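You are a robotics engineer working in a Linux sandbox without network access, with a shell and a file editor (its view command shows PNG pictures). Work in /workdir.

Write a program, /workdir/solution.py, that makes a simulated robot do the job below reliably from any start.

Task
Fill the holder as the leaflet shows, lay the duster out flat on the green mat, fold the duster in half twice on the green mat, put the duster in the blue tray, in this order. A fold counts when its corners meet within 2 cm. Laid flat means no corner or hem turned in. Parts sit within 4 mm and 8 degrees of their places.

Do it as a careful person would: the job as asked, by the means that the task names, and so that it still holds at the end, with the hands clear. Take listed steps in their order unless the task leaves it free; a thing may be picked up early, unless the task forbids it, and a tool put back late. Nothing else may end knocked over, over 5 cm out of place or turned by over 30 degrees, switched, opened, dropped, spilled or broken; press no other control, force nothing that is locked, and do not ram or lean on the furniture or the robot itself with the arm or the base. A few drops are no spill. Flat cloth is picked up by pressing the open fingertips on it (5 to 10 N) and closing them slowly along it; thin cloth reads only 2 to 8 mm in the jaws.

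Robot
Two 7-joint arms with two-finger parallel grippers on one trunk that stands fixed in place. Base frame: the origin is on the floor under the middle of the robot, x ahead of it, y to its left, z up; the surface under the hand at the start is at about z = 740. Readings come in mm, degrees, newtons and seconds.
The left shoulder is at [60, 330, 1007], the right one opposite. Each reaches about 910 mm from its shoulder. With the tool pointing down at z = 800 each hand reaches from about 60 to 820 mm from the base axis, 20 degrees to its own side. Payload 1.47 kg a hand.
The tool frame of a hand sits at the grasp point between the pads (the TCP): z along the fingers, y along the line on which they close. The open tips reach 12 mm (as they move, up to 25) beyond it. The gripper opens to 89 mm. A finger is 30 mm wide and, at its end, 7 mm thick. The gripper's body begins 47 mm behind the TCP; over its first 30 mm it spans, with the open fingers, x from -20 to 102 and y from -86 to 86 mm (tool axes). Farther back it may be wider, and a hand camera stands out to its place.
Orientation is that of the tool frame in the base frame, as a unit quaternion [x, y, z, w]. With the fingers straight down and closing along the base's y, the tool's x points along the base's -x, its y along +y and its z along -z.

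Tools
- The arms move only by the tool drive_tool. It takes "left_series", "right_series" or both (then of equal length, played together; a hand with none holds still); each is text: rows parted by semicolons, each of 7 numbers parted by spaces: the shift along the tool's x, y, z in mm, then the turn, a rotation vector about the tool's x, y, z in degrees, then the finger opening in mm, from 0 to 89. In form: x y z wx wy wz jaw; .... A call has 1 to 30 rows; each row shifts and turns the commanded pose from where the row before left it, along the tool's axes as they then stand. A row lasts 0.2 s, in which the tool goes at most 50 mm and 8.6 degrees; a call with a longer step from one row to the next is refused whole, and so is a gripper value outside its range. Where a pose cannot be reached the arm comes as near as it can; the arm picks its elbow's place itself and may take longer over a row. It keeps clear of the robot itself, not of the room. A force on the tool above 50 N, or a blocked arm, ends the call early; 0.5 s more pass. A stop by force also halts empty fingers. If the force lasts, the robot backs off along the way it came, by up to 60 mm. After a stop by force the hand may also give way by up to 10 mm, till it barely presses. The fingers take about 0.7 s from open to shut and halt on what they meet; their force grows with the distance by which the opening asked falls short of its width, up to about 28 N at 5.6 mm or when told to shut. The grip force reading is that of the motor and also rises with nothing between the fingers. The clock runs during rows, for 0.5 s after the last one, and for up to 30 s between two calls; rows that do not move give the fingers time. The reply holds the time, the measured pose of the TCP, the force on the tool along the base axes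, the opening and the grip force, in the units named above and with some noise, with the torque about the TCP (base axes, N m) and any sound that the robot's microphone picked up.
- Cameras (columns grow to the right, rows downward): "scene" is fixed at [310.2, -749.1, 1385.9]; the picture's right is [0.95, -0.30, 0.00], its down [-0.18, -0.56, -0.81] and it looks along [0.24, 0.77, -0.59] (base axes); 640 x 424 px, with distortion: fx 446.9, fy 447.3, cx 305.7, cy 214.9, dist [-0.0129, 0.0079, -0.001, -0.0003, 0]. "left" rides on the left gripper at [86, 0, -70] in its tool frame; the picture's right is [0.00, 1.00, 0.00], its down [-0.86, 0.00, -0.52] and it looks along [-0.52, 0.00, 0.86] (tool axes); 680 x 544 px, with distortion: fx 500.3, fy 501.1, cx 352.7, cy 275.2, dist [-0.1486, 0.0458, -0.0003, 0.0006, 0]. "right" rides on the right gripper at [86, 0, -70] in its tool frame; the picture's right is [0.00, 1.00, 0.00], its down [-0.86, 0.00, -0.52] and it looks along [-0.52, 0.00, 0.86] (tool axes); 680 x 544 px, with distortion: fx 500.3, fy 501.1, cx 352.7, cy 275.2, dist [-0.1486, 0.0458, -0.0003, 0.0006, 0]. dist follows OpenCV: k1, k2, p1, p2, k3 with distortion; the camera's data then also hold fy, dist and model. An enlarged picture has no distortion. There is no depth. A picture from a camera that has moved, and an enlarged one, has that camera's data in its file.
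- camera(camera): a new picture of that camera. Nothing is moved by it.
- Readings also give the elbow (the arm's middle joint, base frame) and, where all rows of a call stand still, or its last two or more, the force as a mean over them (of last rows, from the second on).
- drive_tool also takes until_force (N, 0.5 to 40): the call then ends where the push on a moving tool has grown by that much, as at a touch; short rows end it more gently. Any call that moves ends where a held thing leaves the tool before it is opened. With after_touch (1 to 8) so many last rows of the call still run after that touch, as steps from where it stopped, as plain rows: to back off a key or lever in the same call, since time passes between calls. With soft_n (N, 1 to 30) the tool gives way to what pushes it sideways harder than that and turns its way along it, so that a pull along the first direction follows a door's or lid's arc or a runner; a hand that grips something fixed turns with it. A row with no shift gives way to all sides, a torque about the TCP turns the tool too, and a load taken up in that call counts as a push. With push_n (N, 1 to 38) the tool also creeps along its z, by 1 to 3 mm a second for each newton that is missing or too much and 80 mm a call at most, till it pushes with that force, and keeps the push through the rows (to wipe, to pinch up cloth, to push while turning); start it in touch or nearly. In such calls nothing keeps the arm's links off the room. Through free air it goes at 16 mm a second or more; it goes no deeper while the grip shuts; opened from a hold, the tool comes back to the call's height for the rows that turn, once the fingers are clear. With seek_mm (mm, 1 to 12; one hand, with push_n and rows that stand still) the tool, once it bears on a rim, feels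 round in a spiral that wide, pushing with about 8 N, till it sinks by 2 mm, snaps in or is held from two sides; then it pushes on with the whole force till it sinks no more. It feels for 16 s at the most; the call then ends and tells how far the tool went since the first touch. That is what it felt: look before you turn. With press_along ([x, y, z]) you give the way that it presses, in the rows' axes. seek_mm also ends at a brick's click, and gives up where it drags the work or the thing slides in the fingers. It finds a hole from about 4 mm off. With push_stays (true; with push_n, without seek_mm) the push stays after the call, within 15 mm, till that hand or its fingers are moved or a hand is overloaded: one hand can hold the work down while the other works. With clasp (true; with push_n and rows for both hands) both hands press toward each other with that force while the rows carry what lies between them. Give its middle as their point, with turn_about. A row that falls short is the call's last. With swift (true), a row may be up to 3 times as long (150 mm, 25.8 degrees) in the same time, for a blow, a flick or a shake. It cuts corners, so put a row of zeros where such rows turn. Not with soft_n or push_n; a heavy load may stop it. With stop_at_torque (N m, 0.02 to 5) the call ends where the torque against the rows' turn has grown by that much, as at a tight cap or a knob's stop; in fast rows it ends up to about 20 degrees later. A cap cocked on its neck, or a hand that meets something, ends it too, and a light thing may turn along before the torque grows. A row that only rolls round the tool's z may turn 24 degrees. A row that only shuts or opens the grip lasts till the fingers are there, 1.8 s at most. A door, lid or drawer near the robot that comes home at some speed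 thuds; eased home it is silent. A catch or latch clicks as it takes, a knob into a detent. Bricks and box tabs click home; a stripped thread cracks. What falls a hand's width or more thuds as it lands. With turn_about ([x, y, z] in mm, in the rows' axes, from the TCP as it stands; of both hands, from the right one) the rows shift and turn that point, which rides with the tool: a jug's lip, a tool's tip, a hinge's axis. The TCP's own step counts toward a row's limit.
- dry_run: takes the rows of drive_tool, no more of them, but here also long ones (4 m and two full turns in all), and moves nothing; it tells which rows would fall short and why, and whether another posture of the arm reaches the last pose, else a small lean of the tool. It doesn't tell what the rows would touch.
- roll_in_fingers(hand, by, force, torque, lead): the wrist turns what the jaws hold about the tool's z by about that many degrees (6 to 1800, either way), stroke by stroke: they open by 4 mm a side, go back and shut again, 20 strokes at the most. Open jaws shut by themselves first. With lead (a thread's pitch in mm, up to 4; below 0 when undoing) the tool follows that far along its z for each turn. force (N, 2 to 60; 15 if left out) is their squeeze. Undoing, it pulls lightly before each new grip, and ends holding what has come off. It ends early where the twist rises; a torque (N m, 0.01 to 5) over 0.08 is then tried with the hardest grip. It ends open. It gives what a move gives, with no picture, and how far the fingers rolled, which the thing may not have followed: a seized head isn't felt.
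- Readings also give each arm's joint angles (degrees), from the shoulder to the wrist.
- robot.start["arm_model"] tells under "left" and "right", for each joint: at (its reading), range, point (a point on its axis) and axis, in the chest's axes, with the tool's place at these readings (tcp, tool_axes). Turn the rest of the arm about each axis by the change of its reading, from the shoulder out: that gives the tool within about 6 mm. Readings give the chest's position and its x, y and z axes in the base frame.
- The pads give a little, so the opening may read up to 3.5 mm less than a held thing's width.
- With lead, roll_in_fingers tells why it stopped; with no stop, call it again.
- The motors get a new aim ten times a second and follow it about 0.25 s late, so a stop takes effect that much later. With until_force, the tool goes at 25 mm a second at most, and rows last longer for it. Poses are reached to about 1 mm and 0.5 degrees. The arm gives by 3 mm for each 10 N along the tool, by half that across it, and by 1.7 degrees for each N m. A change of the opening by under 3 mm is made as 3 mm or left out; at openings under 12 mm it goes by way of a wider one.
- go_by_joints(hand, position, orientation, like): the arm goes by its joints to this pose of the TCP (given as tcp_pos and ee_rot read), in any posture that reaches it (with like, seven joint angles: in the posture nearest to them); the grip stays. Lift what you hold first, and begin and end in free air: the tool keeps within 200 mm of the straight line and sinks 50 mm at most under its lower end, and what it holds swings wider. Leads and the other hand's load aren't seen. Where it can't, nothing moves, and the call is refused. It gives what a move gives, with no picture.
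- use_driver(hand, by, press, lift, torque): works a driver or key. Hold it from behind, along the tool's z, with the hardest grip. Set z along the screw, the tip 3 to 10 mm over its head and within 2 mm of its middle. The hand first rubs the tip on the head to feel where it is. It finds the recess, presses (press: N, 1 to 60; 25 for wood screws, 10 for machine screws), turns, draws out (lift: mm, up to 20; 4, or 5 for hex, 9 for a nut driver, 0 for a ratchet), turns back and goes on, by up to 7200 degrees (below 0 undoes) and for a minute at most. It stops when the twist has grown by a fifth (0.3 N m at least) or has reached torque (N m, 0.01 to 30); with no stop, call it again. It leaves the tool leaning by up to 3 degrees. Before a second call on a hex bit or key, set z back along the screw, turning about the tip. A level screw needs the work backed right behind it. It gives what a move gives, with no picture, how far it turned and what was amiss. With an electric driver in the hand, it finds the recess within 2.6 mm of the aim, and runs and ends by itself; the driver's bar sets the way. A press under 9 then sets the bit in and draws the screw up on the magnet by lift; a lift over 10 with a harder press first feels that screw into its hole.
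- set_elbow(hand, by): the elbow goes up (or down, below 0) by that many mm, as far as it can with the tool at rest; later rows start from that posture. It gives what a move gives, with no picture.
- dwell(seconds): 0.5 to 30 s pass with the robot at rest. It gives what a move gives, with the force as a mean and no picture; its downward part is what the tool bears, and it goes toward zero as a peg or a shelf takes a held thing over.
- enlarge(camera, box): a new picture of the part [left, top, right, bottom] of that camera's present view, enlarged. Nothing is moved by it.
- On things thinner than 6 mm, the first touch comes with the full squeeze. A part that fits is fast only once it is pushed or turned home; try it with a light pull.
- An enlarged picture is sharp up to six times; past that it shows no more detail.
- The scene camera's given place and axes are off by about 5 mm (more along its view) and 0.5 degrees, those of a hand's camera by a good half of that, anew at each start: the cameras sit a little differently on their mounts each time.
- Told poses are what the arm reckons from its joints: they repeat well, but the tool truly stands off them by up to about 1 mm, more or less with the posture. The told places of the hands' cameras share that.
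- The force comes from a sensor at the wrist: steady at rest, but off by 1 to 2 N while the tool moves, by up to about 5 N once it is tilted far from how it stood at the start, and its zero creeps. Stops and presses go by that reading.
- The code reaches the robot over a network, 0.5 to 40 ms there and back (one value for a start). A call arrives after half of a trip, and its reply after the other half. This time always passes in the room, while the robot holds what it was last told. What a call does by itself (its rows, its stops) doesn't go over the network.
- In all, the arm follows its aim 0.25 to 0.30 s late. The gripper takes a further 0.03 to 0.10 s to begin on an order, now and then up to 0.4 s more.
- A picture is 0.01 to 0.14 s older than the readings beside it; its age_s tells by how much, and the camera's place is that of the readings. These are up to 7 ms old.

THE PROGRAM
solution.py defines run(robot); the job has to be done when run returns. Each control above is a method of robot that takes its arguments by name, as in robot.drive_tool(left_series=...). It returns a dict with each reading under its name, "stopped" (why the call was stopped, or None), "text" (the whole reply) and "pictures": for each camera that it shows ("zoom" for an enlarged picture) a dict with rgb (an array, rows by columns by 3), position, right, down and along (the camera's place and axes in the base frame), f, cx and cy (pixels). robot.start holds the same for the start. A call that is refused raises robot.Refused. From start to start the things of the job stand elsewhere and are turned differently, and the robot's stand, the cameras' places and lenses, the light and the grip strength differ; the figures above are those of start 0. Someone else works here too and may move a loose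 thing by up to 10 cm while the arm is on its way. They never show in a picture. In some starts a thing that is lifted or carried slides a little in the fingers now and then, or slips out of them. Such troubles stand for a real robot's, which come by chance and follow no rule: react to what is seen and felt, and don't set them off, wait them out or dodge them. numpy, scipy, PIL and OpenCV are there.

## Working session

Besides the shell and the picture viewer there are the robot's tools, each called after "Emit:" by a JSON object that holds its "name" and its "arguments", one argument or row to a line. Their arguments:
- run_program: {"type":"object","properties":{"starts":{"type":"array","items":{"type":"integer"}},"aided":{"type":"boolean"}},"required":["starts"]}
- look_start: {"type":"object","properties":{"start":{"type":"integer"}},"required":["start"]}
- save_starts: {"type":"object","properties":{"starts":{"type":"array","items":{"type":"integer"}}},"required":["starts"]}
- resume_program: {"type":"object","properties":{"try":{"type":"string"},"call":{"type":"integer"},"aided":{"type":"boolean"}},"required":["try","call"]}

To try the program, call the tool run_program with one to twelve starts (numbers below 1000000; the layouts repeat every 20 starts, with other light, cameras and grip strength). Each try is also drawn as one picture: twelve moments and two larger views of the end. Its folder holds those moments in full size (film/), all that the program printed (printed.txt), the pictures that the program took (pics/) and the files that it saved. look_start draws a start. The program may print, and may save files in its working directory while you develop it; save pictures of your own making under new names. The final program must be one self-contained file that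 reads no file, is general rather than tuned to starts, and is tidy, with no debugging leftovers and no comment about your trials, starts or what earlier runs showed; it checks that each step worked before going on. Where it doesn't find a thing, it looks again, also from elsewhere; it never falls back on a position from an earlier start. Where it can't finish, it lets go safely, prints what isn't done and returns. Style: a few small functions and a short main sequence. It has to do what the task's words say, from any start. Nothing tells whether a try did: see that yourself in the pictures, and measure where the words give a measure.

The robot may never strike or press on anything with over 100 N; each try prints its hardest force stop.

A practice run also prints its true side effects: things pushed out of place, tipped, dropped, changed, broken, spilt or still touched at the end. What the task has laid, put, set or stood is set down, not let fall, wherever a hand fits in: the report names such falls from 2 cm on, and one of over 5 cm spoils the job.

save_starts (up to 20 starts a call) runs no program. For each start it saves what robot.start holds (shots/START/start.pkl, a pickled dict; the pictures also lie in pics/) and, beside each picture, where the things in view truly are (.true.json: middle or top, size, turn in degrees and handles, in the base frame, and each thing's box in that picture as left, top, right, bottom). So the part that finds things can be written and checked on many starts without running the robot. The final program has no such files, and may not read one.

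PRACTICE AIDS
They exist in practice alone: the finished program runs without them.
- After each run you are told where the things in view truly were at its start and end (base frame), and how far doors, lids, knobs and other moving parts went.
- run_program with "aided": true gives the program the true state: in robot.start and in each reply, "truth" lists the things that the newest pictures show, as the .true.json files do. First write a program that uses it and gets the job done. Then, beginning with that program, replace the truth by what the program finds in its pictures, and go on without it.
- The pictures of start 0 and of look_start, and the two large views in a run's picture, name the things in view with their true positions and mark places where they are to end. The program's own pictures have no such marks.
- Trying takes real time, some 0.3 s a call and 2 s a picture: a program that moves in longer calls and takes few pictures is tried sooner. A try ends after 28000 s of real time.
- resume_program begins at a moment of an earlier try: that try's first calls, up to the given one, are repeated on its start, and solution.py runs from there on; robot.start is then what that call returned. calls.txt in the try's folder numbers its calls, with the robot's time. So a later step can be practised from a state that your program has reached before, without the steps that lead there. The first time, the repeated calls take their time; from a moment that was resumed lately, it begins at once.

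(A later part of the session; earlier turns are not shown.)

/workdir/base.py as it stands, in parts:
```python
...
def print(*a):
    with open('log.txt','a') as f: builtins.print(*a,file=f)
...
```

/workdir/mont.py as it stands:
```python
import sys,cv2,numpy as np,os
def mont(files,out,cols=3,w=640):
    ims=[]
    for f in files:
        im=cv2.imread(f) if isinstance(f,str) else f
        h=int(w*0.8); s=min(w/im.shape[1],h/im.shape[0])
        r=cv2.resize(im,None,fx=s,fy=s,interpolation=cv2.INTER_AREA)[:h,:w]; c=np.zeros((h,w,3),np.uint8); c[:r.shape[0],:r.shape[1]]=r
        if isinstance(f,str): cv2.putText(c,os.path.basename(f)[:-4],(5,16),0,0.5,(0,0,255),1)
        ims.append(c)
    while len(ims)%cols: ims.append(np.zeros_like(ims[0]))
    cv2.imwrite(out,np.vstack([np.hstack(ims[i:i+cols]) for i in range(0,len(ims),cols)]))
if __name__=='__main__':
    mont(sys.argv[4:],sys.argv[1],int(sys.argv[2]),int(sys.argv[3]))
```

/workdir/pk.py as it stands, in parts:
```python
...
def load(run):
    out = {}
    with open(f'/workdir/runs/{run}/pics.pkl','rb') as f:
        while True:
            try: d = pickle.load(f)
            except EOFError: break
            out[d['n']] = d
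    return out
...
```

```bash
cd /workdir && cat src/1_head.py src/3_arms.py src/dev.py src/x.py build.sh
```

```text
"""Fill the wooden holder, then lay the duster flat, fold it twice and put it in the tray.

Lengths are in mm and angles in degrees, in the robot's base frame. A hand's pose is
(x, y, z, yaw, lean, roll), with the fingers straight down where lean and roll are 0.
"""
from collections import namedtuple
from contextlib import suppress
from itertools import combinations, permutations, product

import cv2
import numpy as np
from scipy import ndimage
from scipy.optimize import least_squares
from scipy.spatial import cKDTree
from scipy.spatial.transform import Rotation

UP = np.array([0.0, 0.0, 1.0])
SIDE = {"left": 1, "right": -1}
OPEN = 89
CAMERA = np.array([86.0, 0.0, -70.0])
PLUMB_LEAN = -31
TABLE_Z, MAT_Z, HOLDER_Z = 740.0, 742.0, 768.0
MAT_SIZE, TRAY_SIZE, HOLDER_SIZE = (340, 340), (190, 190), (232, 58)
HOLE_DEPTH, HOLE_PLAY = 19, 0.8

# A part is a stack of bands: (bottom, top, bottom radius, top radius, colour).
Part = namedtuple("Part", "name hole radius height grip_height key bands")
PARTS = (
    Part("spray bottle", -92, 17, 114, 67, 1,
         ((0, 20, 17, 17, "white"), (20, 68, 17, 17, "blue"), (68, 78, 17, 17, "white"),
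          (78, 90, 17, 9, "white"), (90, 102, 9, 9, "black"), (102, 114, 6.5, 6.5, "white"))),
    Part("glue stick", -47, 11, 88, 74, 2,
         ((0, 12, 10.5, 10.5, "purple"), (12, 64, 11, 11, "white"), (64, 88, 10.7, 10.7, "purple"))),
    Part("grease pot", 3, 22, 48, 42, 1, ((0, 36, 22, 22, "cream"), (36, 48, 22.3, 22.3, "red"))),
    Part("oil bottle", 56, 14, 98, 48, 3,
         ((0, 23, 14, 14, "yellow"), (23, 54, 14, 14, "green"), (54, 58, 14, 14, "yellow"),
          (58, 68, 14, 7, "yellow"), (68, 76, 7.3, 7.3, "green"), (76, 98, 7.3, 2, "green"))),
    Part("nozzle tube", 97, 8, 64, 52, 0, ((0, 51, 8, 8, "yellow"), (51, 64, 8, 8, "black"))),
)

Flat = namedtuple("Flat", "centre yaw size")
Stance = namedtuple("Stance", "foot axis")


class Unfinished(Exception):
    """A step could not be done."""


# ---------------------------------------------------------------- geometry

def unit(v):
    return v / np.maximum(np.linalg.norm(v, axis=-1, keepdims=True), 1e-9)


def length(v):
    return np.linalg.norm(v, axis=-1)


def wrap(angle):
    return (angle + 180) % 360 - 180


def heading(angle):
    angle = np.radians(angle)
    return np.stack([np.cos(angle), np.sin(angle), np.zeros_like(angle)], axis=-1)


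def bearing(v):
    return np.degrees(np.arctan2(v[..., 1], v[..., 0]))


def at_height(point, z):
    return np.array([point[0], point[1], z], float)


def ramp(value, zero, one):
    return np.clip((value - zero) / (one - zero), 0, 1)


def grid(centre, half, step):
    """Level square grid of points, indexed [x, y]."""
    ticks = np.arange(-half, half + step / 2, step)
    x, y = np.meshgrid(ticks, ticks, indexing="ij")
    return centre + np.stack([x, y, np.zeros_like(x)], axis=-1)


def corners_of(flat):
    signs = np.array([[1, 1], [-1, 1], [-1, -1], [1, -1]])
    return flat.centre + (signs * flat.size / 2) @ heading([flat.yaw, flat.yaw + 90])


def outside(flat, points):
    """Level distance of points from a rectangle, below 0 inside it."""
    over = np.abs((points - flat.centre) @ heading([flat.yaw, flat.yaw + 90]).T) - np.divide(flat.size, 2)
    return length(np.maximum(over, 0)) + np.minimum(over.max(axis=-1), 0)


def ring(axis, count):
    """Unit vectors all round an axis."""
    u = unit(np.cross(axis, UP if abs(axis[2]) < 0.7 else [1.0, 0, 0]))
    return heading(np.arange(count) * 360 / count)[:, :2] @ [u, np.cross(axis, u)]


def tool_axes(pose):
    """Rotation matrix whose columns are the tool's axes."""
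    yaw, lean, roll = pose[-3:]
    return Rotation.from_euler("ZYX", [yaw, -lean, roll], degrees=True).as_matrix() * [-1, 1, -1]


def pose_with(tool_point, place, yaw, lean=0, roll=0):
    """The pose that brings a point given in the tool frame to a place."""
    return np.array([*(place - tool_axes((yaw, lean, roll)) @ tool_point), yaw, lean, roll])


def shifted(pose, shift):
    return np.array([*(pose[:3] + shift), *pose[3:]])


def tip_reach(jaw):
    """How far the fingertips stand beyond the TCP at an opening."""
    return np.sqrt(55 ** 2 - (jaw / 2 - 9) ** 2) - 30


def finger_boxes(jaw):
    """The fingers as boxes (x range, y range, z range) in the tool frame."""
    tip, inner = tip_reach(jaw), jaw / 2
    return [((-wide, wide), (side * inner, side * (inner + thick)), (tip - back, tip - front))
            for side in (1, -1)
            for wide, thick, front, back in ((15, 7, 0, 20), (15, 13, 20, 42), (13, 22, 42, 54), (13, 34, 54, 72))]


def box_points(box, step):
    ticks = [np.linspace(a, b, int(abs(b - a) / step) + 2) for a, b in box]
    return np.stack(np.meshgrid(*ticks), axis=-1).reshape(-1, 3)


# ---------------------------------------------------------------- the arms

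PLAIN_POSTURE = [-10, -35, 0, 135, 0, 63, 0]


def shoulder(hand):
    return np.array([60.0, 330.0 * SIDE[hand], 1007.0])


def other(hand):
    return "left" if hand == "right" else "right"


def easy_yaw(hand, place):
    """The yaw at which the wrist is in the middle of its range."""
    return bearing(place[:3] - shoulder(hand)) + 180 * SIDE[hand]


def strain(hand, pose):
    """How awkward a pose is for an arm; over 100 it is out of reach."""
    along = tool_axes(pose)[:, 2]
    flange = pose[:3] - 247 * along
    span = flange - shoulder(hand)
    wrist = span - 76 * unit(span - (span @ along) * along)
    stretch = length(wrist)
    elbow = np.arccos(np.clip((stretch ** 2 + 351 ** 2 - 298 ** 2) / (702 * stretch), -1, 1))
    forearm = np.degrees(np.arcsin(wrist[2] / stretch) - elbow) - 13
    bend = forearm + 90 - np.degrees(np.arctan2(along @ heading(bearing(span)), -along[2]))
    twist = abs(wrap(pose[3] - easy_yaw(hand, flange)))
    return (max(0, stretch - 560) / 5 + max(0, 240 - stretch) / 3 + 100 * (not 160 < stretch < 635)
            + 30 * ramp(bend, 15, -5) + twist / 15 + 10 * max(0, twist - 150))


def gripper_boxes(jaw):
    """The fingers, knuckles, body, camera and plug as boxes in the tool frame."""
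    knuckles = 68 + jaw / 5
    return np.array(finger_boxes(jaw) + [
        ((-11, 11), (-knuckles, knuckles), (-80, -38)), ((-24, 24), (-64, 64), (-80, -47)),
        ((-38, 38), (-60, 60), (-250, -80)), ((68, 106), (-22, 22), (-110, -58)), ((-70, 0), (-21, 21), (-150, -88))])


def clearance(pose, jaw, obstacles):
    """The gap between the gripper and a cloud of points."""
    boxes = gripper_boxes(jaw)
    local = (obstacles[length(obstacles - pose[:3]) < 260] - pose[:3]) @ tool_axes(pose)
    over = np.abs(local[:, None] - boxes.mean(axis=2)) - np.ptp(boxes, axis=2) / 2
    return (length(np.maximum(over, 0)) + np.minimum(over.max(axis=2), 0)).min(initial=100)


def crowding(pose, jaw, obstacles):
    """A cost for coming near things; over 100 the gripper would touch them."""
    gap = clearance(pose, jaw, obstacles)
    return max(0, 20 - gap) + 10 * max(0, 8 - gap)


def hands_meet(poses, jaws):
    """Whether the two grippers would touch each other."""
    right = np.vstack([box_points(box, 25) for box in gripper_boxes(jaws["right"])])
    return clearance(poses["left"], jaws["left"], poses["right"][:3] + right @ tool_axes(poses["right"]).T) < 6


def view_pose(hand, eye, yaw=180):
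    """A pose within reach from which the camera looks down from eye, or from near it at the same spot."""
    back = unit(at_height(shoulder(hand), eye[2]) - eye)
    for retreat in range(0, 400, 20):
        slant = np.degrees(np.arctan2(retreat * back @ heading(yaw), eye[2] - TABLE_Z))
        pose = pose_with(CAMERA, eye + retreat * back, yaw, PLUMB_LEAN - slant)
        if strain(hand, pose) < 100:
            break
    return pose


def as_text(rows):
    return ";".join(" ".join(f"{value:.3f}" for value in row) for row in rows)


class Arms:
    """Moves the two hands through poses and takes their pictures."""

    def __init__(self, robot):
        self.robot = robot
        self.state = robot.dwell(seconds=0.5)
        self.jaws = dict.fromkeys(SIDE, OPEN)
        self.white = {}
        self.unreached = {}

    def pose(self, hand):
        place = np.array(self.state[hand + "_tcp_pos"])
        axes = Rotation.from_quat(self.state[hand + "_ee_rot"]).as_matrix()
        yaw, pitch, roll = Rotation.from_matrix(axes * [-1, 1, -1]).as_euler("ZYX", degrees=True)
        about = easy_yaw(hand, place) + SIDE[hand] * self.state[hand + "_joint angles"][6]
        return np.array([*place, about + wrap(yaw - about), -pitch, roll])

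    def opening(self, hand):
        return float(np.clip(self.state[hand + "_opening"], 0, OPEN))

    def force(self, hand):
        return np.array(self.state.get(hand + "_mean force", self.state[hand + "_force"]))

    def drive(self, rows, **options):
        """Play rows for one or both hands; tell whether they ran to their end."""
        count = len(next(iter(rows.values())))
        for part in np.array_split(np.arange(count), -(-count // 30)):
            series = {hand + "_series": as_text([steps[k] for k in part]) for hand, steps in rows.items()}
            self.state = self.robot.drive_tool(**series, **options)
            if self.state["stopped"]:
                return False
        return True

    def route(self, hand, path):
        route = np.vstack([self.unreached.get(hand, self.pose(hand)), path])
        for pose in route[1:]:
            pose[3] = easy_yaw(hand, pose) + wrap(pose[3] - easy_yaw(hand, pose))
        return route

    def rows(self, hand, poses):
        return [[*((b[:3] - a[:3]) @ tool_axes(a)),
                 *Rotation.from_matrix(tool_axes(a).T @ tool_axes(b)).as_rotvec(degrees=True),
                 self.jaws[hand]] for a, b in zip(poses, poses[1:])]

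    def move(self, paths, speed=230, jaw=None, settle=0, **options):
        """Take each hand through its poses, in step with the other; tell whether they got there."""
        routes = {hand: self.route(hand, path) for hand, path in paths.items()}
        if jaw is not None:
            self.jaws.update(dict.fromkeys(paths, jaw))
        legs = np.diff(list(routes.values()), axis=1)
        needed = np.maximum(length(legs[..., :3]) / (0.2 * speed),
                            np.minimum(np.abs(legs[..., 3:]).sum(axis=-1), 1.3 * length(legs[..., 3:])) / 8.4)
        times = np.r_[0, np.cumsum(needed.max(axis=0) + 1e-6)]
        ticks = np.linspace(0, times[-1], int(times[-1]) + 2)
        steps = {hand: [self.pose(hand)] * len(ticks) for hand in SIDE}
        for hand, route in routes.items():
            steps[hand] = list(np.stack([np.interp(ticks, times, column) for column in route.T], axis=1))
        if any(hands_meet({hand: steps[hand][k] for hand in SIDE}, self.jaws) for k in range(1, len(ticks))):
            return False
        rows = {hand: self.rows(hand, steps[hand] + steps[hand][-1:] * settle) for hand in routes}
        arrived = ran = self.drive(rows, **options)
        for hand, route in routes.items():
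            self.unreached.pop(hand, None)
            if ran and hand + " hand out of reach" in self.state["text"]:
                self.unreached[hand] = route[-1]
                arrived = arrived and length(route[-1, :3] - self.pose(hand)[:3]) < 8
        return arrived

    def shift(self, hands, by, **options):
        return self.move({hand: shifted(self.pose(hand), by) for hand in hands}, **options)

    def grip(self, hands, jaw, steps=1, **options):
        rows = {hand: [[0] * 6 + [width] for width in [*np.linspace(self.opening(hand), jaw, steps + 1)[1:], jaw]]
                for hand in hands}
        self.jaws.update(dict.fromkeys(hands, jaw))
        return self.drive(rows, **options)

    def press_down(self, hand, force, rows, **options):
        down = (-UP @ tool_axes(self.pose(hand))).tolist()
        return self.drive({hand: [[0] * 6 + [self.jaws[hand]]] * rows}, push_n=force, press_along=down, **options)

    def travel(self, poses, height=920, **options):
        """Go to poses by a way that stays over a height."""
        paths = {}
        for hand, goal in poses.items():
            ends = [self.pose(hand), goal]
            paths[hand] = [shifted(end, UP * max(0, height - end[2])) for end in ends] + [goal]
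        return self.move(paths, **options)

    def travel_alone(self, hand, pose, **options):
        """Go to a pose while the other hand makes room."""
        away = {other(hand): self.rest_pose(other(hand))}
        if length(self.pose("left")[:3] - self.pose("right")[:3]) < 280:
            self.travel(away, **options)
        return self.travel({hand: pose, **away}, **options)

    def untwist(self):
        """Bring an empty arm that has wound itself up back into its plain posture."""
        for hand in SIDE:
            if np.abs(self.state[hand + "_joint angles"])[[0, 2, 4]].max() > 100:
                rest = self.rest_pose(hand)
                self.travel_alone(hand, rest, height=1000)
                with suppress(self.robot.Refused):
                    self.state = self.robot.go_by_joints(
                        hand=hand, position=rest[:3].tolist(), like=PLAIN_POSTURE,
                        orientation=Rotation.from_matrix(tool_axes(rest)).as_quat().tolist())
                    self.unreached.pop(hand, None)

    @staticmethod
    def rest_pose(hand):
        return np.array([430, 400 * SIDE[hand], 1060, 180, -15, 0], float)

    def look(self, hand):
        shot = self.robot.camera(camera=hand)["pictures"][hand]
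        if hand not in self.white:
            self.white[hand] = white_of(shot["rgb"])
        return Picture(shot, self.white[hand], self.pose(hand), self.opening(hand))

    def look_with_both(self, centre, height, apart=190, yaw=180):
        """Pictures from both hands, side by side over a place."""
        self.travel({hand: view_pose(hand, at_height(centre, TABLE_Z + height) + [0, side * apart, 0], side * yaw)
                     for hand, side in SIDE.items()}, jaw=OPEN, settle=1)
        return [self.look(hand) for hand in SIDE]



# ================================================================ DEV HOOKS
import pickle, time, builtins, functools
np.set_printoptions(suppress=True, linewidth=250, precision=1)
class Dev:
    t0 = time.time(); truth = {}; n = 0; clock = 0; calls = 0; arms = None
def fmt(v):
    if isinstance(v, Picture): return 'pic%d' % v.n
    if isinstance(v, Part): return v.name
    if isinstance(v, (float, np.floating)): return '%.2f' % v
    if isinstance(v, np.ndarray): return str(np.round(v, 2 if np.abs(v).max(initial=0) <= 1 else 1).tolist()).replace(' ', '') if v.size < 20 else 'arr%s' % (v.shape,)
    if isinstance(v, (tuple, list)): return '(' + ' '.join(fmt(x) for x in v[:8]) + ')'
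    if isinstance(v, dict): return '{' + ' '.join(fmt(k) + ':' + fmt(x) for k, x in v.items()) + '}'
    return str(v) if isinstance(v, (str, int, bool, np.bool_, np.integer, type(None))) else '.'
def log(*a):
    with open('log.txt', 'a') as f: builtins.print('%4.0f %5.1f #%d' % (time.time() - Dev.t0, Dev.clock, Dev.calls), *[fmt(x) for x in a], file=f)
class Spy:
    def __init__(s, r):
        s.r = r; s.start = r.start; s.Refused = r.Refused
        for t in r.start.get('truth', []): Dev.truth[t['name']] = t
    def __getattr__(s, name):
        def call(**kw):
            r = getattr(s.r, name)(**kw); Dev.calls += 1
            Dev.clock = r.get('clock', Dev.clock)
            for t in r.get('truth', []): Dev.truth[t['name']] = t
            if name == 'camera': Dev.shot = r['pictures'][kw['camera']]
            if name == 'drive_tool':
                extra = {k: str(v)[:110] for k, v in r.items() if k not in ('stopped', 'text', 'clock', 'truth', 'pictures') and not k.startswith(('stop', 'left_', 'right_', 'chest', 'left joints', 'right joints'))}
                for h in SIDE:
                    if h + '_series' in kw:
                        y, p, ro = Rotation.from_matrix(Rotation.from_quat(r[h + '_ee_rot']).as_matrix() * [-1, 1, -1]).as_euler('ZYX', degrees=True)
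                        log('  mv', h[0], np.array([*r[h + '_tcp_pos'], y, -p, ro]), 'F', np.array(r[h + '_force']), 'w', r[h + '_opening'], 'q', np.round(r[h + '_joint angles']).astype(int), *[k for k in kw if 'series' not in k])
                st = r['stopped'] or ''
                if 'as much as was asked' in st: log('  mv touch')
                elif st: log('  STOP', st[:200])
                if extra: log('  NOTE', *[k[:5] + v[v.find(': '):][:70] for k, v in extra.items()])
            return r
        return call
_look = Arms.look
def look(self, hand):
    p = _look(self, hand); Dev.n += 1; p.n = Dev.n
    shot = dict(Dev.shot); shot['rgb'] = cv2.imencode('.jpg', shot['rgb'][:, :, ::-1], [cv2.IMWRITE_JPEG_QUALITY, 97, cv2.IMWRITE_JPEG_SAMPLING_FACTOR, cv2.IMWRITE_JPEG_SAMPLING_FACTOR_444])[1]
    with open('pics.pkl', 'ab') as f: pickle.dump(dict(n=p.n, hand=hand, shot=shot, white=self.white[hand], pose=self.pose(hand), jaw=self.opening(hand), truth=dict(Dev.truth), clock=Dev.clock), f)
    return p
Arms.look = look
def trace(*names):
    for name in names:
        owner, _, attr = name.rpartition('.')
        f = getattr(globals()[owner], attr) if owner else globals().get(name)
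        if f is None: continue
        def g(*a, _f=f, _n=attr, **k):
            r = _f(*a, **k); log(_n, *[x for x in a if not isinstance(x, (Arms, Table))], '->', r); return r
        if owner: setattr(globals()[owner], attr, g)
        else: globals()[name] = g
def snap(arms, centre, half=200):
    if not hasattr(Dev, 'sc'): Dev.sc = arms.robot.start.get('pictures', {}).get('scene') or arms.robot.camera(camera='scene')['pictures']['scene']
    c = Dev.sc
    q = np.array([c['right'], c['down'], c['along']]) @ (np.array(centre) - c['position'])
    u, v, k = c['cx'] + c['f'] * q[0] / q[2], c['cy'] + c['f'] * q[1] / q[2], half * c['f'] / q[2]
    try: arms.robot.enlarge(camera='scene', box=[int(max(0, u - 1.5 * k)), int(max(0, v - k)), int(min(640, u + 1.5 * k)), int(min(424, v + k))])
    except arms.robot.Refused: pass
def true_cloth(tag=''):
    d = Dev.truth.get('duster')
    if not d: return
    c = np.array(d['own_corners'])
    log('TRUE', tag, c.astype(int), 'open', d['lies_open'], 'top', d['top_z'], 'sides', length(c - np.roll(c, -1, 0)).round().astype(int))
    return c
trace('fit_flat', 'take', 'see_held', 'see_hole', 'insert', 'seat', 'turn_up', 'check_holder', 'Table.see_holder', 'Table.see_part', 'pinch_up', 'approach', 'plan_spread')
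def act(name):
    f = globals()[name]
    def g(arms, *a, **k):
        n = Dev.calls; log('>>', name); r = f(arms, *a, **k)
        log('ACT' if Dev.calls > n else 'skip', name, r); return r
    globals()[name] = g
for name in ('spread', 'drag_out', 'fold_first', 'fold_second', 'put_away'): act(name)
_lac = look_at_cloth
def look_at_cloth(arms, table, *a, **k):
    cloth = _lac(arms, table, *a, **k); own = true_cloth()
    log('SEEN p%d' % Dev.n, 'area', cloth.area / DUSTER ** 2, 'full', fullness(cloth), 'dents', dents(cloth).round().astype(int), 'edges', length(edges_of(cloth.frame)).round().astype(int), 'frame', cloth.frame[:, :2].round().astype(int))
    return cloth
def held_log(name):
    f = globals()[name]
    def g(arms, hands, *a, **k):
        log('HELD', [arms.opening(h) for h in hands], int(length(span(arms))) if len(hands) == 2 else '', ('+' if list(hands.values())[0][0] > 0 else '-') if name == 'unpinch' else '')
        return f(arms, hands, *a, **k)
    globals()[name] = g
held_log('unpinch'); held_log('tip_over')
_hm = hands_meet
def hands_meet(poses, jaws):
    r = _hm(poses, jaws)
    if r: log('NOTE guard', poses)
    return r
def closeup(arms, table, cloth, points):
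    hand = 'left' if arms.pose('left')[2] > arms.pose('right')[2] else 'right'
    p = Picture(Dev.shot, arms.white[hand], arms.pose(hand), 89); px = p.pixels(np.array(points))
    lo, hi = np.maximum(px.min(0) - 25, 0).astype(int), np.minimum(px.max(0) + 25, [679, 543]).astype(int)
    try: arms.robot.enlarge(camera=hand, box=[*lo.tolist(), *hi.tolist()])
    except arms.robot.Refused: pass
def see(arms, table):
    cloth = look_at_cloth(arms, table); closeup(arms, table, cloth, cloth.frame); return cloth
def resumed(robot):
    arms = Arms(Spy(robot)); t = Table(); arms.robot.camera(camera='scene'); T = Dev.truth
    t.mat = Flat(at_height(T['green mat']['top'], 742), 0, MAT_SIZE)
    t.holder = Flat(at_height(T['wooden holder']['centre'], 768), T['wooden holder']['yaw'], HOLDER_SIZE)
    t.tray = Flat(at_height(T['blue tray'].get('centre') or T['blue tray']['top'], 760), T['blue tray']['yaw'], TRAY_SIZE)
    t.seated = set(PARTS); t.duster = np.array(T['duster']['centre']); log('HOLDER DONE')
    return arms, t
def run(robot):
    arms = Arms(Spy(robot)); table = Table()
    try:
        fill_holder(arms, table)
        log('HOLDER DONE')
        table.duster = table.heap.mean(axis=0); table.heap = np.zeros((0, 3))
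        rng = np.random.default_rng(abs(int(table.duster[1] * 100)))
        cloth = lay_flat(arms, table, rng); closeup(arms, table, cloth, cloth.frame)
        side = np.sort(length(edges_of(cloth.frame)))[2:].mean()
        for step, size in ((fold_first, (side / 2, side)), (fold_second, (side / 2,) * 2), (put_away, (side / 2,) * 2)):
            step(arms, table, cloth); cloth = see(arms, table)
            if not lies_folded(cloth, size):
                log('SAY not folded')
                if abs(cloth.area / np.prod(size) - 1) > 0.2: break
    except Exception:
        import traceback; log(traceback.format_exc()[-400:])
    log('DONE')
#!/bin/bash
cd /workdir; cat src/[1-9]_*.py src/dev.py src/${1:-x}.py > solution.py && python3 -c "import solution" && date
```

```bash
cd /workdir && cat ov.py sm.py z.sh && python3 ov.py 6 320 0 022_start80 022_start96
```

```text
import pk, cv2, sys, numpy as np, solution as S, glob
def top(p, half=230, z=746, c=None):
    own = np.array(p.truth['duster']['own_corners']); c = np.array([*p.truth['duster']['centre'][:2], z]) if c is None else c
    px = p.pixels(S.grid(c, half, half / 200)[::-1, ::-1]).astype(np.float32)
    im = cv2.remap(p.raw, px[..., 0], px[..., 1], cv2.INTER_LINEAR)
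    for i, q in enumerate(own): cv2.putText(im, str(i), (int(200 - (q[1] - c[1]) * 200 / half) - 6, int(200 - (q[0] - c[0]) * 200 / half) + 6), 0, 0.6, (255, 0, 0), 2)
    return im
def views(run):
    D = pk.load(run); t0 = [float(l.split()[1]) for l in open(f'/workdir/runs/{run}/log.txt') if 'HOLDER DONE' in l] or [0]
    return [d for d in D.values() if d['clock'] > t0[0] and d['pose'][2] > 1000]
if __name__ == '__main__':
    ims = []; cols, width, lo = int(sys.argv[1]), int(sys.argv[2]), int(sys.argv[3])
    for run in sorted(r.split('/')[-1] for a in sys.argv[4:] for r in glob.glob(f'/workdir/runs/{a}*')):
        for d in views(run)[lo:]:
            im = top(pk.pic(d)); cv2.putText(im, f"{run[9:]} p{d['n']}", (5, 25), 0, 0.9, (255, 255, 255), 2); ims.append(im)
    pk.sheet(ims, cols, width, '/workdir/v/a.jpg')
import sys, glob, re, json, numpy as np
for d in sorted(sum((glob.glob(f'/workdir/runs/{a}*') for a in sys.argv[1:]), [])):
    L = open(d + '/log.txt').read().split('\n'); k = next((i for i, l in enumerate(L) if 'HOLDER DONE' in l), 0)
    H = '\n'.join(L[:k]); out = [f"\n== {d.split('/')[-1]} holder {' '.join(L[k].split()[:3])} pokes {H.count('press_along')} seats {H.count(' seat ')} ups {H.count('turn_up')} stops {H.count('STOP')} notes {H.count('NOTE')}; end {' '.join(L[-2].split()[:3])}\n"]
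    own = None
    for l in L[k + 1:]:
        m = re.match(r' *\d+ +[\d.]+ #(\d+) +(.*)', l)
        if not m:
            if l.strip(): out.append(l[:150] + '\n')
            continue
        n, t = m.groups()
        if t.startswith('TRUE'): own = np.array(json.loads(re.search(r'\[\[.*\]\]', t).group())); op = re.search(r'open (\S+)', t).group(1)
        elif t.startswith('SEEN'):
            w = t.split(); a, full = float(w[3]), float(w[5]); last = next((o for o in out[::-1] if o.startswith('>')), '')
            s = f"#{n} {w[1]} a{w[3][1:]}" + (f"/{op[1:]}" if own is not None else '')
            fr = np.array(json.loads(w[11]))
            if a > 0.75:
                s += f" f{w[5][1:]} d{w[7]} e{w[9]}"
                if own is not None: s += ' own-frame' + str([(own[np.argmin(np.linalg.norm(own[:, :2] - q, axis=1))] - [*q, 743]).tolist() for q in fr]).replace(' ', '')
            elif 'fold' in last or 'put' in last:
                s += f" d{w[7]} e{w[9]}"
                if own is not None:
                    if 'first' in last:
                        o = own[np.argsort(-own[:, 1])]; prs = [p[np.argsort(p[:, 2])] for p in (o[:2], o[2:])]
                        s += ' GAP' + str([(p[1] - p[0]).tolist() for p in prs]).replace(' ', '')
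                    else:
                        o = own[np.argsort(own[:, 2])]; s += ' GAP %.0f ' % np.linalg.norm(own - own[:, None], axis=2).max() + str((o[1:] - o[0]).tolist()).replace(' ', '')
            out.append(s + ' ' + ' '.join(w[12:]) + ('\n' if len(s) > 30 else ''))
        elif t.startswith('ACT'): out.append('>' + t[4:].replace(' True', '').replace(' None', '').replace('.00', '')[:60] + ' ')
        elif t.startswith('HELD'): out.append(re.sub(r'(\.\d)0', r'\1', t[5:]))
        elif t.startswith(('STOP', 'NOTE', 'Trace', 'SAY')): out.append('!' + t[:100] + ' ')
        elif t.startswith('pinch') and t.endswith('False'): out.append('!miss ')
    print(''.join(out).rstrip())
#!/bin/bash
cd /workdir; rm -f v/a.jpg; d=$(ls -d runs/* | tail -1)
python3 sm.py $(basename $d)
python3 mont.py v/a.jpg ${2:-5} ${3:-300} $(ls $d/pics/*zoom.png | tail -${1:-10}); date
```

```bash
cd /workdir && python3 - <<'E'
import pickle,glob,json
f=open('runs/022_start80/pics.pkl','rb')
L=[]
while True:
    try: L.append(pickle.load(f))
    except EOFError: break
print(len(L)); print(json.dumps(L[-1]['truth']['duster']))
print(json.dumps(L[-1]['truth']['green mat']))
E
ls runs/022_start80
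```

```text
35
{"name": "duster", "centre": [514.0, 24.0, 746.0], "corners": [[394.0, 123.0, 759.0], [383.0, -111.0, 746.0], [656.0, -93.0, 743.0], [600.0, 162.0, 751.0]], "top_z": 768.0, "own_corners": [[383.0, -111.0, 746.0], [403.0, 110.0, 743.0], [599.0, 130.0, 744.0], [656.0, -93.0, 743.0]], "lies_open": 0.87}
{"name": "green mat", "top": [547.0, 2.0, 742.0], "size": [340.0, 340.0], "yaw": -90.0}
calls.txt
film
film.png
log.txt
pics
pics.pkl
printed.txt
solution.py
```

View /workdir/v/a.jpg

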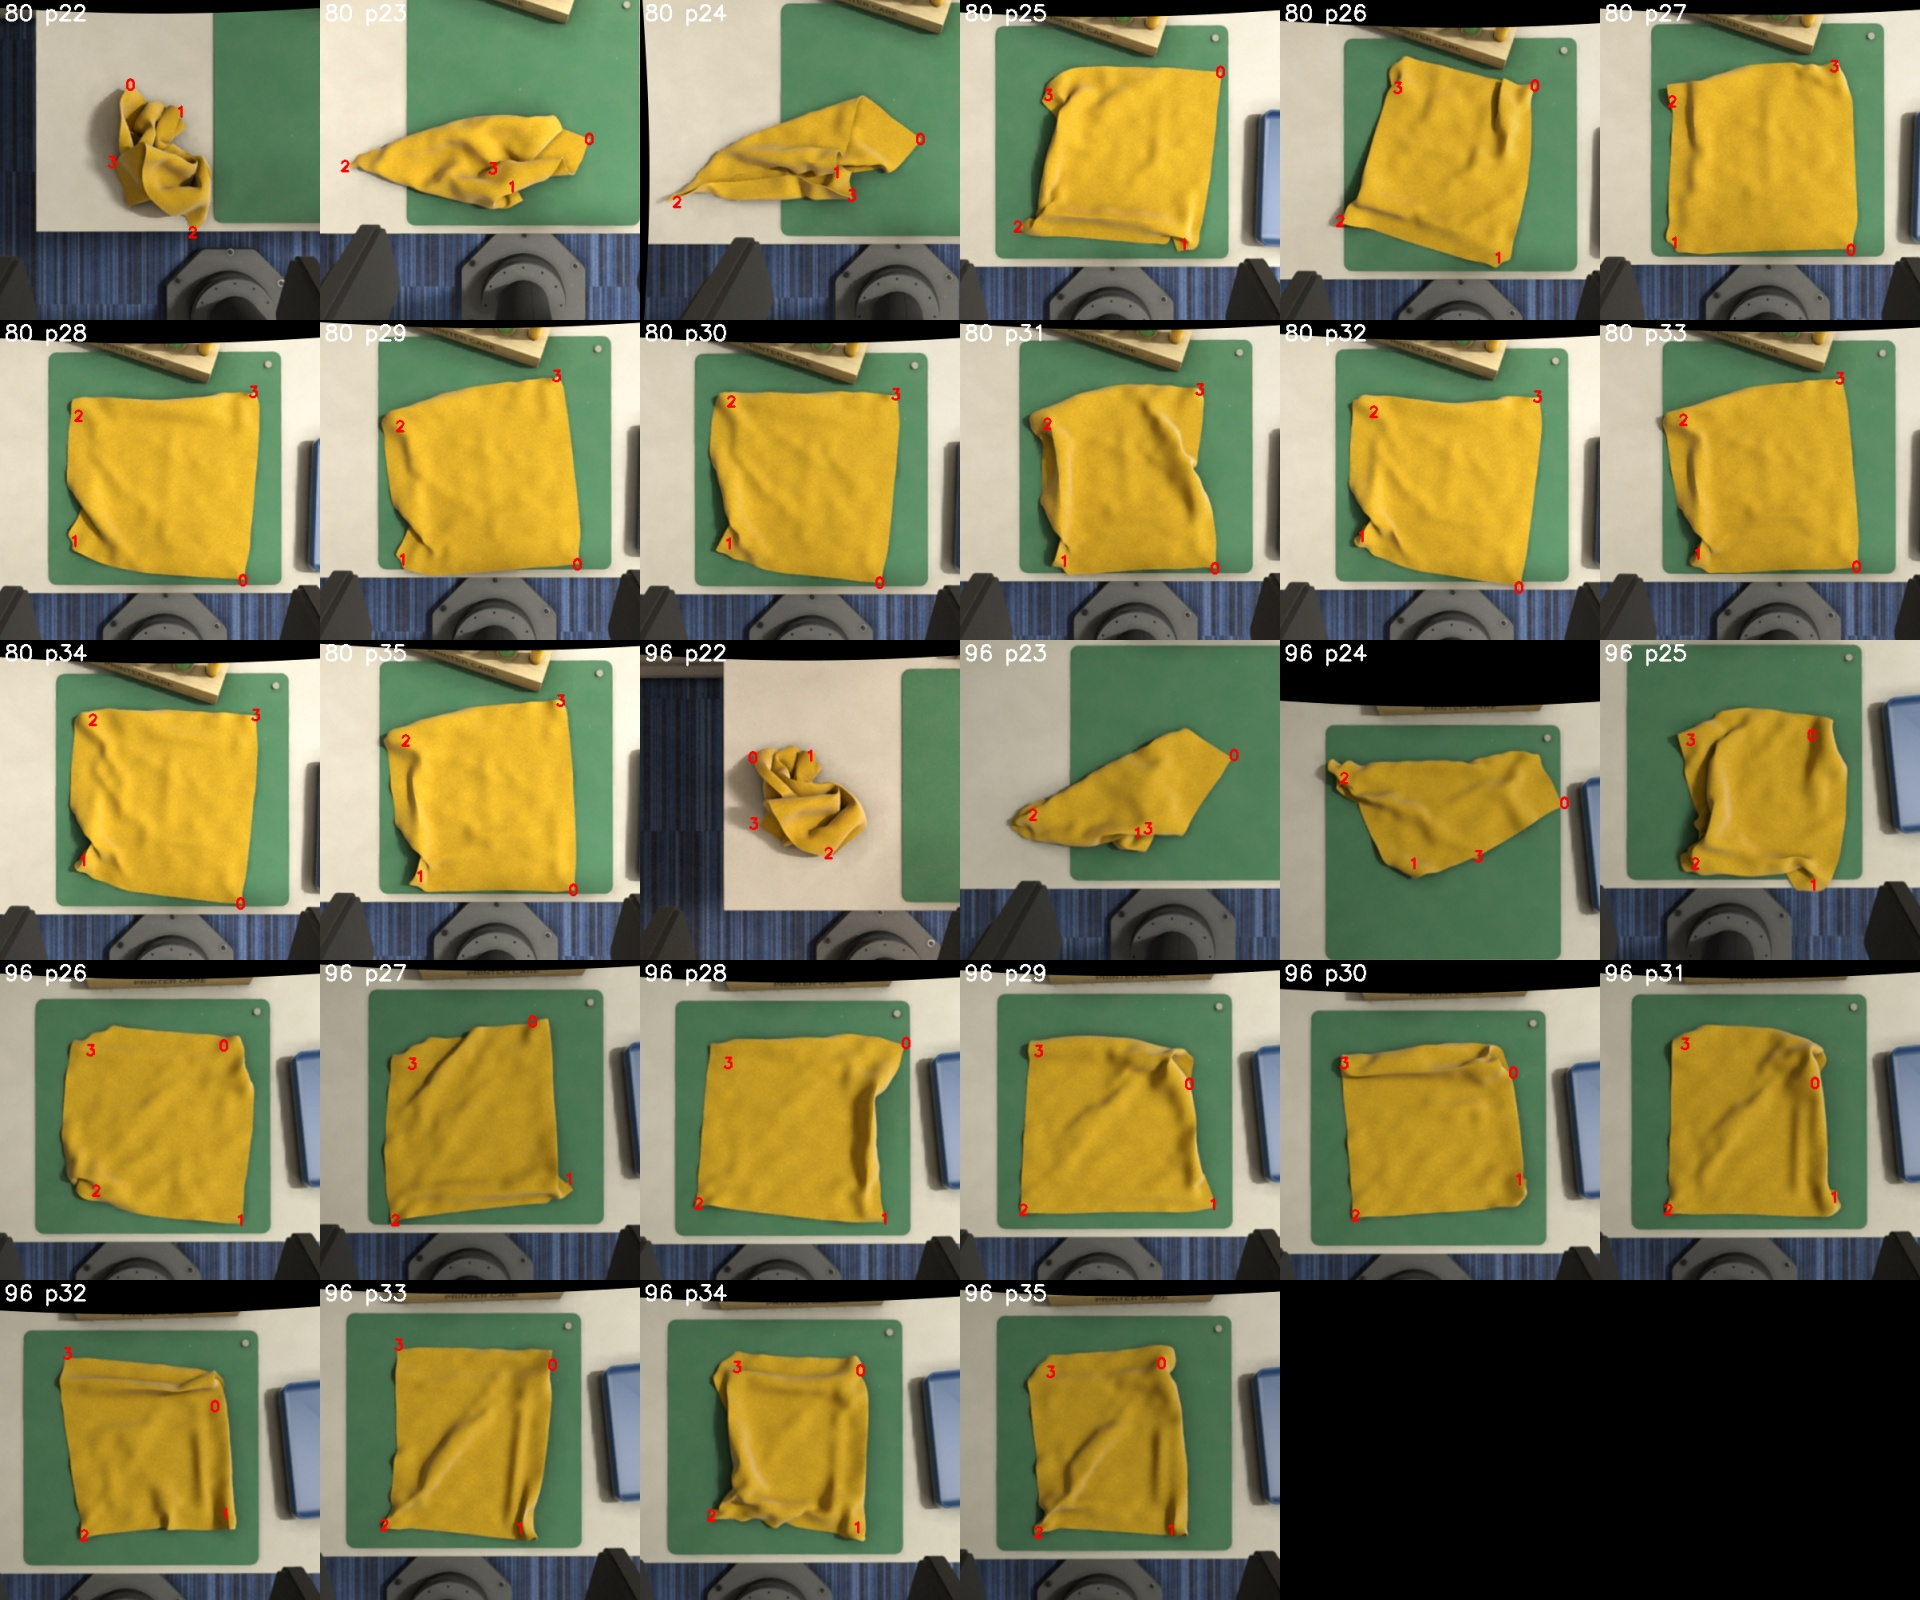

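```bash
cd /workdir && python3 ov.py 7 280 1 022_start64 022_start83 022_start86 022_start87 && python3 sm.py 022_start80 022_start96 | cut -c1-260
```

```text
== 022_start80 holder 173 121.6 #75 pokes 0 seats 5 ups 0 stops 0 notes 0; end 1525 664.5 #301
#77 p22 a.24/.24 (2.5)  +>drag_out #90 p23 a.40/.40 !STOP stopped in row 4 (right hand): the held thing left the tool; the commanded pose is now the meas (3.1)  +>spread #112 p24 a.41/.42 (2.5 2.5) 231 ->spread #128 p25 a.83/.79 f.88 d[22,7,9,4] e[248,260,263,
(1.7 2.8) 184 +>spread #143 p26 a.82/.78 f.84 d[12,2,16,5] e[257,254,272,212] own-frame[[-50,-5,0],[3,-1,0],[19,16,0],[-1,5,10]] 
(2.5 2.8) 208 ->spread #159 p27 a.96/.91 f.90 d[4,17,9,22] e[248,279,275,267] own-frame[[-28,-8,0],[17,-13,0],[-2,10,5],[-13,23,0]] 
(3.1 3.1) 207 +>spread #175 p28 a.92/.87 f.87 d[7,20,6,11] e[239,260,273,279] own-frame[[-27,-15,0],[32,-10,0],[0,6,5],[-1,12,1]] 
(2.8 2.5) 199 ->spread #191 p29 a.94/.91 f.91 d[13,16,9,11] e[246,268,276,268] own-frame[[-25,-30,0],[27,-6,0],[-1,10,4],[-5,8,2]] 
!NOTE left : the arm is stretched; short by 30.0 mm and 4.0 degrees) >spread False (3.9 1.7) 203 +>spread #208 p30 a.91/.87 f.85 d[14,17,7,12] e[247,245,278,278] own-frame[[-14,-32,0],[28,-19,0],[1,6,4],[-4,10,0]] 
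(3.1 2.5) 172 ->spread #224 p31 a.84/.80 f.86 d[22,15,4,15] e[257,236,272,253] own-frame[[-36,-30,0],[20,-14,5],[-2,5,4],[-15,3,0]] 
(3.1 1.7) 209 +>spread #240 p32 a.89/.86 f.82 d[11,19,5,12] e[237,246,277,281] own-frame[[-25,-34,1],[32,-11,0],[-1,5,4],[-1,11,0]] 
(3.1 2.5) 183 ->spread #256 p33 a.91/.87 f.86 d[12,14,6,12] e[244,243,280,272] own-frame[[-15,-34,0],[31,-8,0],[1,6,5],[-7,7,0]] 
!NOTE left : the arm is stretched; short by 33.0 mm and 4.0 degrees) >spread False (3.9 1.1) 198 +>spread #271 p34 a.92/.89 f.88 d[15,19,5,11] e[254,245,277,272] own-frame[[-18,-30,0],[33,-12,0],[2,3,5],[-3,8,0]] 
(3.1 2.5) 184 ->spread #287 p35 a.91/.87 f.85 d[15,10,7,14] e[244,241,282,271] own-frame[[-22,-36,1],[22,-13,0],[1,7,3],[-7,9,0]] 
(3.1 2.5) 190 +>spread !Traceback (most recent call last):   File "solution.py", line 1586, in run
    cloth = lay_flat(arms, table, rng); closeup(arms, table, cloth, cloth.frame)
  File "solution.py", line 1391, in lay_flat
    raise Unfinished("the duster would not lie flat")
<run_path>.Unfinished: the duster would not lie flat

== 022_start96 holder 159 117.6 #75 pokes 0 seats 5 ups 0 stops 0 notes 0; end 1603 674.5 #311
#78 p22 a.22/.23 (2.8)  +>drag_out #91 p23 a.43/.41 !NOTE guard {left:[433.4,18.1,900.0,149.6,-12.0,0.0] right:[582.3,-98.2,900.0,-42.2,-12.0,0.0]} (4.5 2.8) 214 +>spread #113 p24 a.54/.51 (2.8 2.0) 171 ->spread #129 p25 a.72/.68 (2.5 4.0) 183 +>spread #145 p2
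(4.0 2.5) 183 ->spread #161 p27 a.86/.81 f.86 d[20,7,11,3] e[259,272,263,237] own-frame[[-29,-38,0],[4,-13,7],[28,6,0],[-5,23,0]] 
!NOTE left : the arm is stretched; short by 21.0 mm and 2.0 degrees) >spread False (1.5 2.8) 210 +>spread #178 p28 a.92/.87 f.84 d[8,2,6,16] e[242,271,277,282] own-frame[[-36,-27,2],[3,-6,7],[9,-3,0],[-13,-2,2]] 
(3.2 2.8) 207 ->spread #192 p29 a.85/.79 f.84 d[12,4,8,11] e[259,282,241,235] own-frame[[-25,-15,0],[5,-6,1],[10,1,0],[-56,2,3]] 
(2.0 3.2) 173 +>spread #208 p30 a.81/.76 f.93 d[4,2,13,18] e[235,255,243,245] own-frame[[-11,-7,0],[4,-5,3],[37,14,0],[-50,-8,2]] 
(3.2 4.0) 187 ->spread #228 p31 a.83/.78 f.80 d[22,2,12,25] e[275,253,271,219] own-frame[[-30,-19,0],[4,-3,1],[28,10,0],[-77,12,0]] 
!NOTE right: the arm is stretched; short by 13.0 mm and 2.0 degrees) >spread False (3.2 5.5) 181 +>spread #245 p32 a.77/.73 f.85 d[15,2,4,12] e[266,225,230,245] own-frame[[3,-18,0],[4,-5,5],[20,15,0],[-53,13,0]] 
(3.5 3.5) 171 ->spread #261 p33 a.81/.76 f.79 d[4,1,4,7] e[262,221,278,228] own-frame[[2,-3,0],[4,-3,1],[18,22,0],[-22,4,2]] 
(2.5 4.8) 170 +>spread #277 p34 a.70/.65 (3.5 3.2) 178 ->spread #295 p35 a.77/.72 f.77 d[22,2,7,7] e[255,225,279,214] own-frame[[-22,-37,0],[2,-7,3],[8,28,2],[-29,17,2]] 
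!NOTE left : the arm is stretched; short by 12.0 mm and 1.0 degrees) >spread False (3.2 5.2) 167 ->spread !Traceback (most recent call last):   File "solution.py", line 1586, in run
    cloth = lay_flat(arms, table, rng); closeup(arms, table, cloth, cloth.frame)
  File "solution.py", line 1391, in lay_flat
    raise Unfinished("the duster would not lie flat")
<run_path>.Unfinished: the duster would not lie flat
```

View /workdir/v/a.jpg

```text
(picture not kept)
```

```bash
cd /workdir && grep -n "def " src_021/5_cloth.py | head -60; python3 - <<'E'
import re
s=open('/workdir/src_021/5_cloth.py').read()
for n in ('smooth_corner','press_on'):
    m=re.search(r'def %s\(.*?(?=\n\n\n)'%n,s,re.S)
    if m: print(m.group())
E
ls runs | sed 's/_start/ /' | awk '{a[$1]=a[$1]" "$2} END{for(k in a) print k, a[k]}' | sort; grep -l "smooth_corner" runs/*/log.txt; python3 -c "import mujoco" ; python3 -c "import numba"; which gcc g++ cc; nproc
```

```text
9:def outline_corners(outline):
25:def frame_of(outline):
41:def edges_of(frame):
45:def see_cloth(picture, table):
72:def look_at_cloth(arms, table):
88:def dents(cloth):
93:def fullness(cloth):
98:def lies_open(cloth):
109:def fingertips(pose):
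113:def tip_pose(place, *angles):
118:def easy_pose(hand, place, yaw, obstacles, tilts=TILTS, jaw=PINCH):
129:def jostle(left, right):
135:def turn_cost(hand, poses):
141:def holds_cloth(arms, hands):
145:def press_on(arms, poses, above, jaw, force):
155:def slide_fingers(arms, drifts, jaw, force):
167:def pinch(arms, poses, inwards, above, jaw=PINCH):
176:def carry_down(arms, paths, speed):
182:def release(arms, hands, onward=0 * UP, jaw=24, stroke=0):
197:def laying_place(table):
210:def drag_out(arms, table, corner):
230:def plan_spread(table, corners):
254:def plan_landing(table, yaws, width):
268:def span(arms):
272:def part_hands(arms, by, **options):
276:def spread(arms, table, corners):
283:    def abreast(x, z, width):
302:def hem_beside(cloth, corner, distance):
310:def sharpness(corner):
315:def pair_choices(cloth):
329:def open_out(arms, table, cloth, chance):
339:def smooth_corner(arms, table, cloth, corner, dent):
355:def lay_flat(arms, table, chance):
377:def plan_lift(hand, point, across, goal, onward, jaw, obstacles, tip=0):
388:def lift_and_lay(arms, plans, jaw, hanging, onward, inward=0 * UP):
403:def fold_first(arms, table, cloth):
415:def fold_second(arms, table, cloth):
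425:def put_away(arms, table, cloth):
def smooth_corner(arms, table, cloth, corner, dent):
    """Hold the duster down with one finger while the other one wipes a corner outward."""
    inside, obstacles = min(2 * dent + 32, 80), table.obstacles()
    jaw = inside + 8
    plans = []
    for hand, flip, turn in product(SIDE, (-90, 90), (0, -20, 20, -35, 35)):
        start = corner + unit(cloth.centre - corner) * inside
        outward = heading(bearing(corner - start) + turn)
        cost, end = easy_pose(hand, corner + outward * (jaw / 2 - inside), bearing(outward) + flip, obstacles, LEANS[:3], jaw)
        plans.append((cost + abs(turn) / 2, hand, shifted(end, -outward * jaw / 2), outward))
    cost, hand, start, outward = min(plans, key=lambda plan: plan[0])
    if cost < 100 and press_on(arms, {hand: start}, 25, 0, 3):
        slide_fingers(arms, {hand: outward * jaw / 2}, jaw, 3)
        arms.shift([hand], 60 * UP, speed=100)
def press_on(arms, poses, above, jaw, force):
    """Set the fingertips down on the cloth; tell whether the hands got there."""
    overs = {hand: shifted(poses[hand], above * UP) if hand in poses else arms.rest_pose(hand) for hand in SIDE}
    if not arms.travel(overs, 900, jaw=jaw):
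        return False
    arms.move({hand: shifted(pose, -16 * UP) for hand, pose in poses.items()}, speed=25, until_force=3)
    arms.drive({hand: [[0] * 6 + [jaw]] * 5 for hand in poses}, push_n=force)
    return True
002  0
003  0
004  0
005  0 1 10 11 2 3 4 5 6 7 8 9
006  20 21 23 30 33 39
007  22 24 25 36 37 38
008  42 44 45 56 57 58
009  58
010  58
011  58
012  58
013  61 63 64 67 70 73
014  73
015  58
016  58
017  58
018  58
019  58
020  58
021  58
022  64 80 81 83 86 87 88 90 92 93 96 99
runs/013_start63/log.txt
runs/013_start67/log.txt
runs/013_start70/log.txt
runs/013_start73/log.txt
runs/014_start73/log.txt
2Traceback (most recent call last):
  File "<string>", line 1, in <module>
    import numba
ModuleNotFoundError: No module named 'numba'
which: no gcc in (/usr/local/sbin:/usr/local/bin:/usr/sbin:/usr/bin:/sbin:/bin)
which: no g++ in (/usr/local/sbin:/usr/local/bin:/usr/sbin:/usr/bin:/sbin:/bin)
which: no cc in (/usr/local/sbin:/usr/local/bin:/usr/sbin:/usr/bin:/sbin:/bin)
```

```bash
cd /workdir && python3 -c "import mujoco; print(mujoco.__version__)"; python3 ov.py 8 240 1 008 013
```

```text
3.10.0
```

View /workdir/v/a.jpg

```text
read_image /workdir/v/a.jpg failed: ret.returncode=1, ret.stderr=b'convert: the picture is 1920x5520 pixels; each side may be at most 4096\n'
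```

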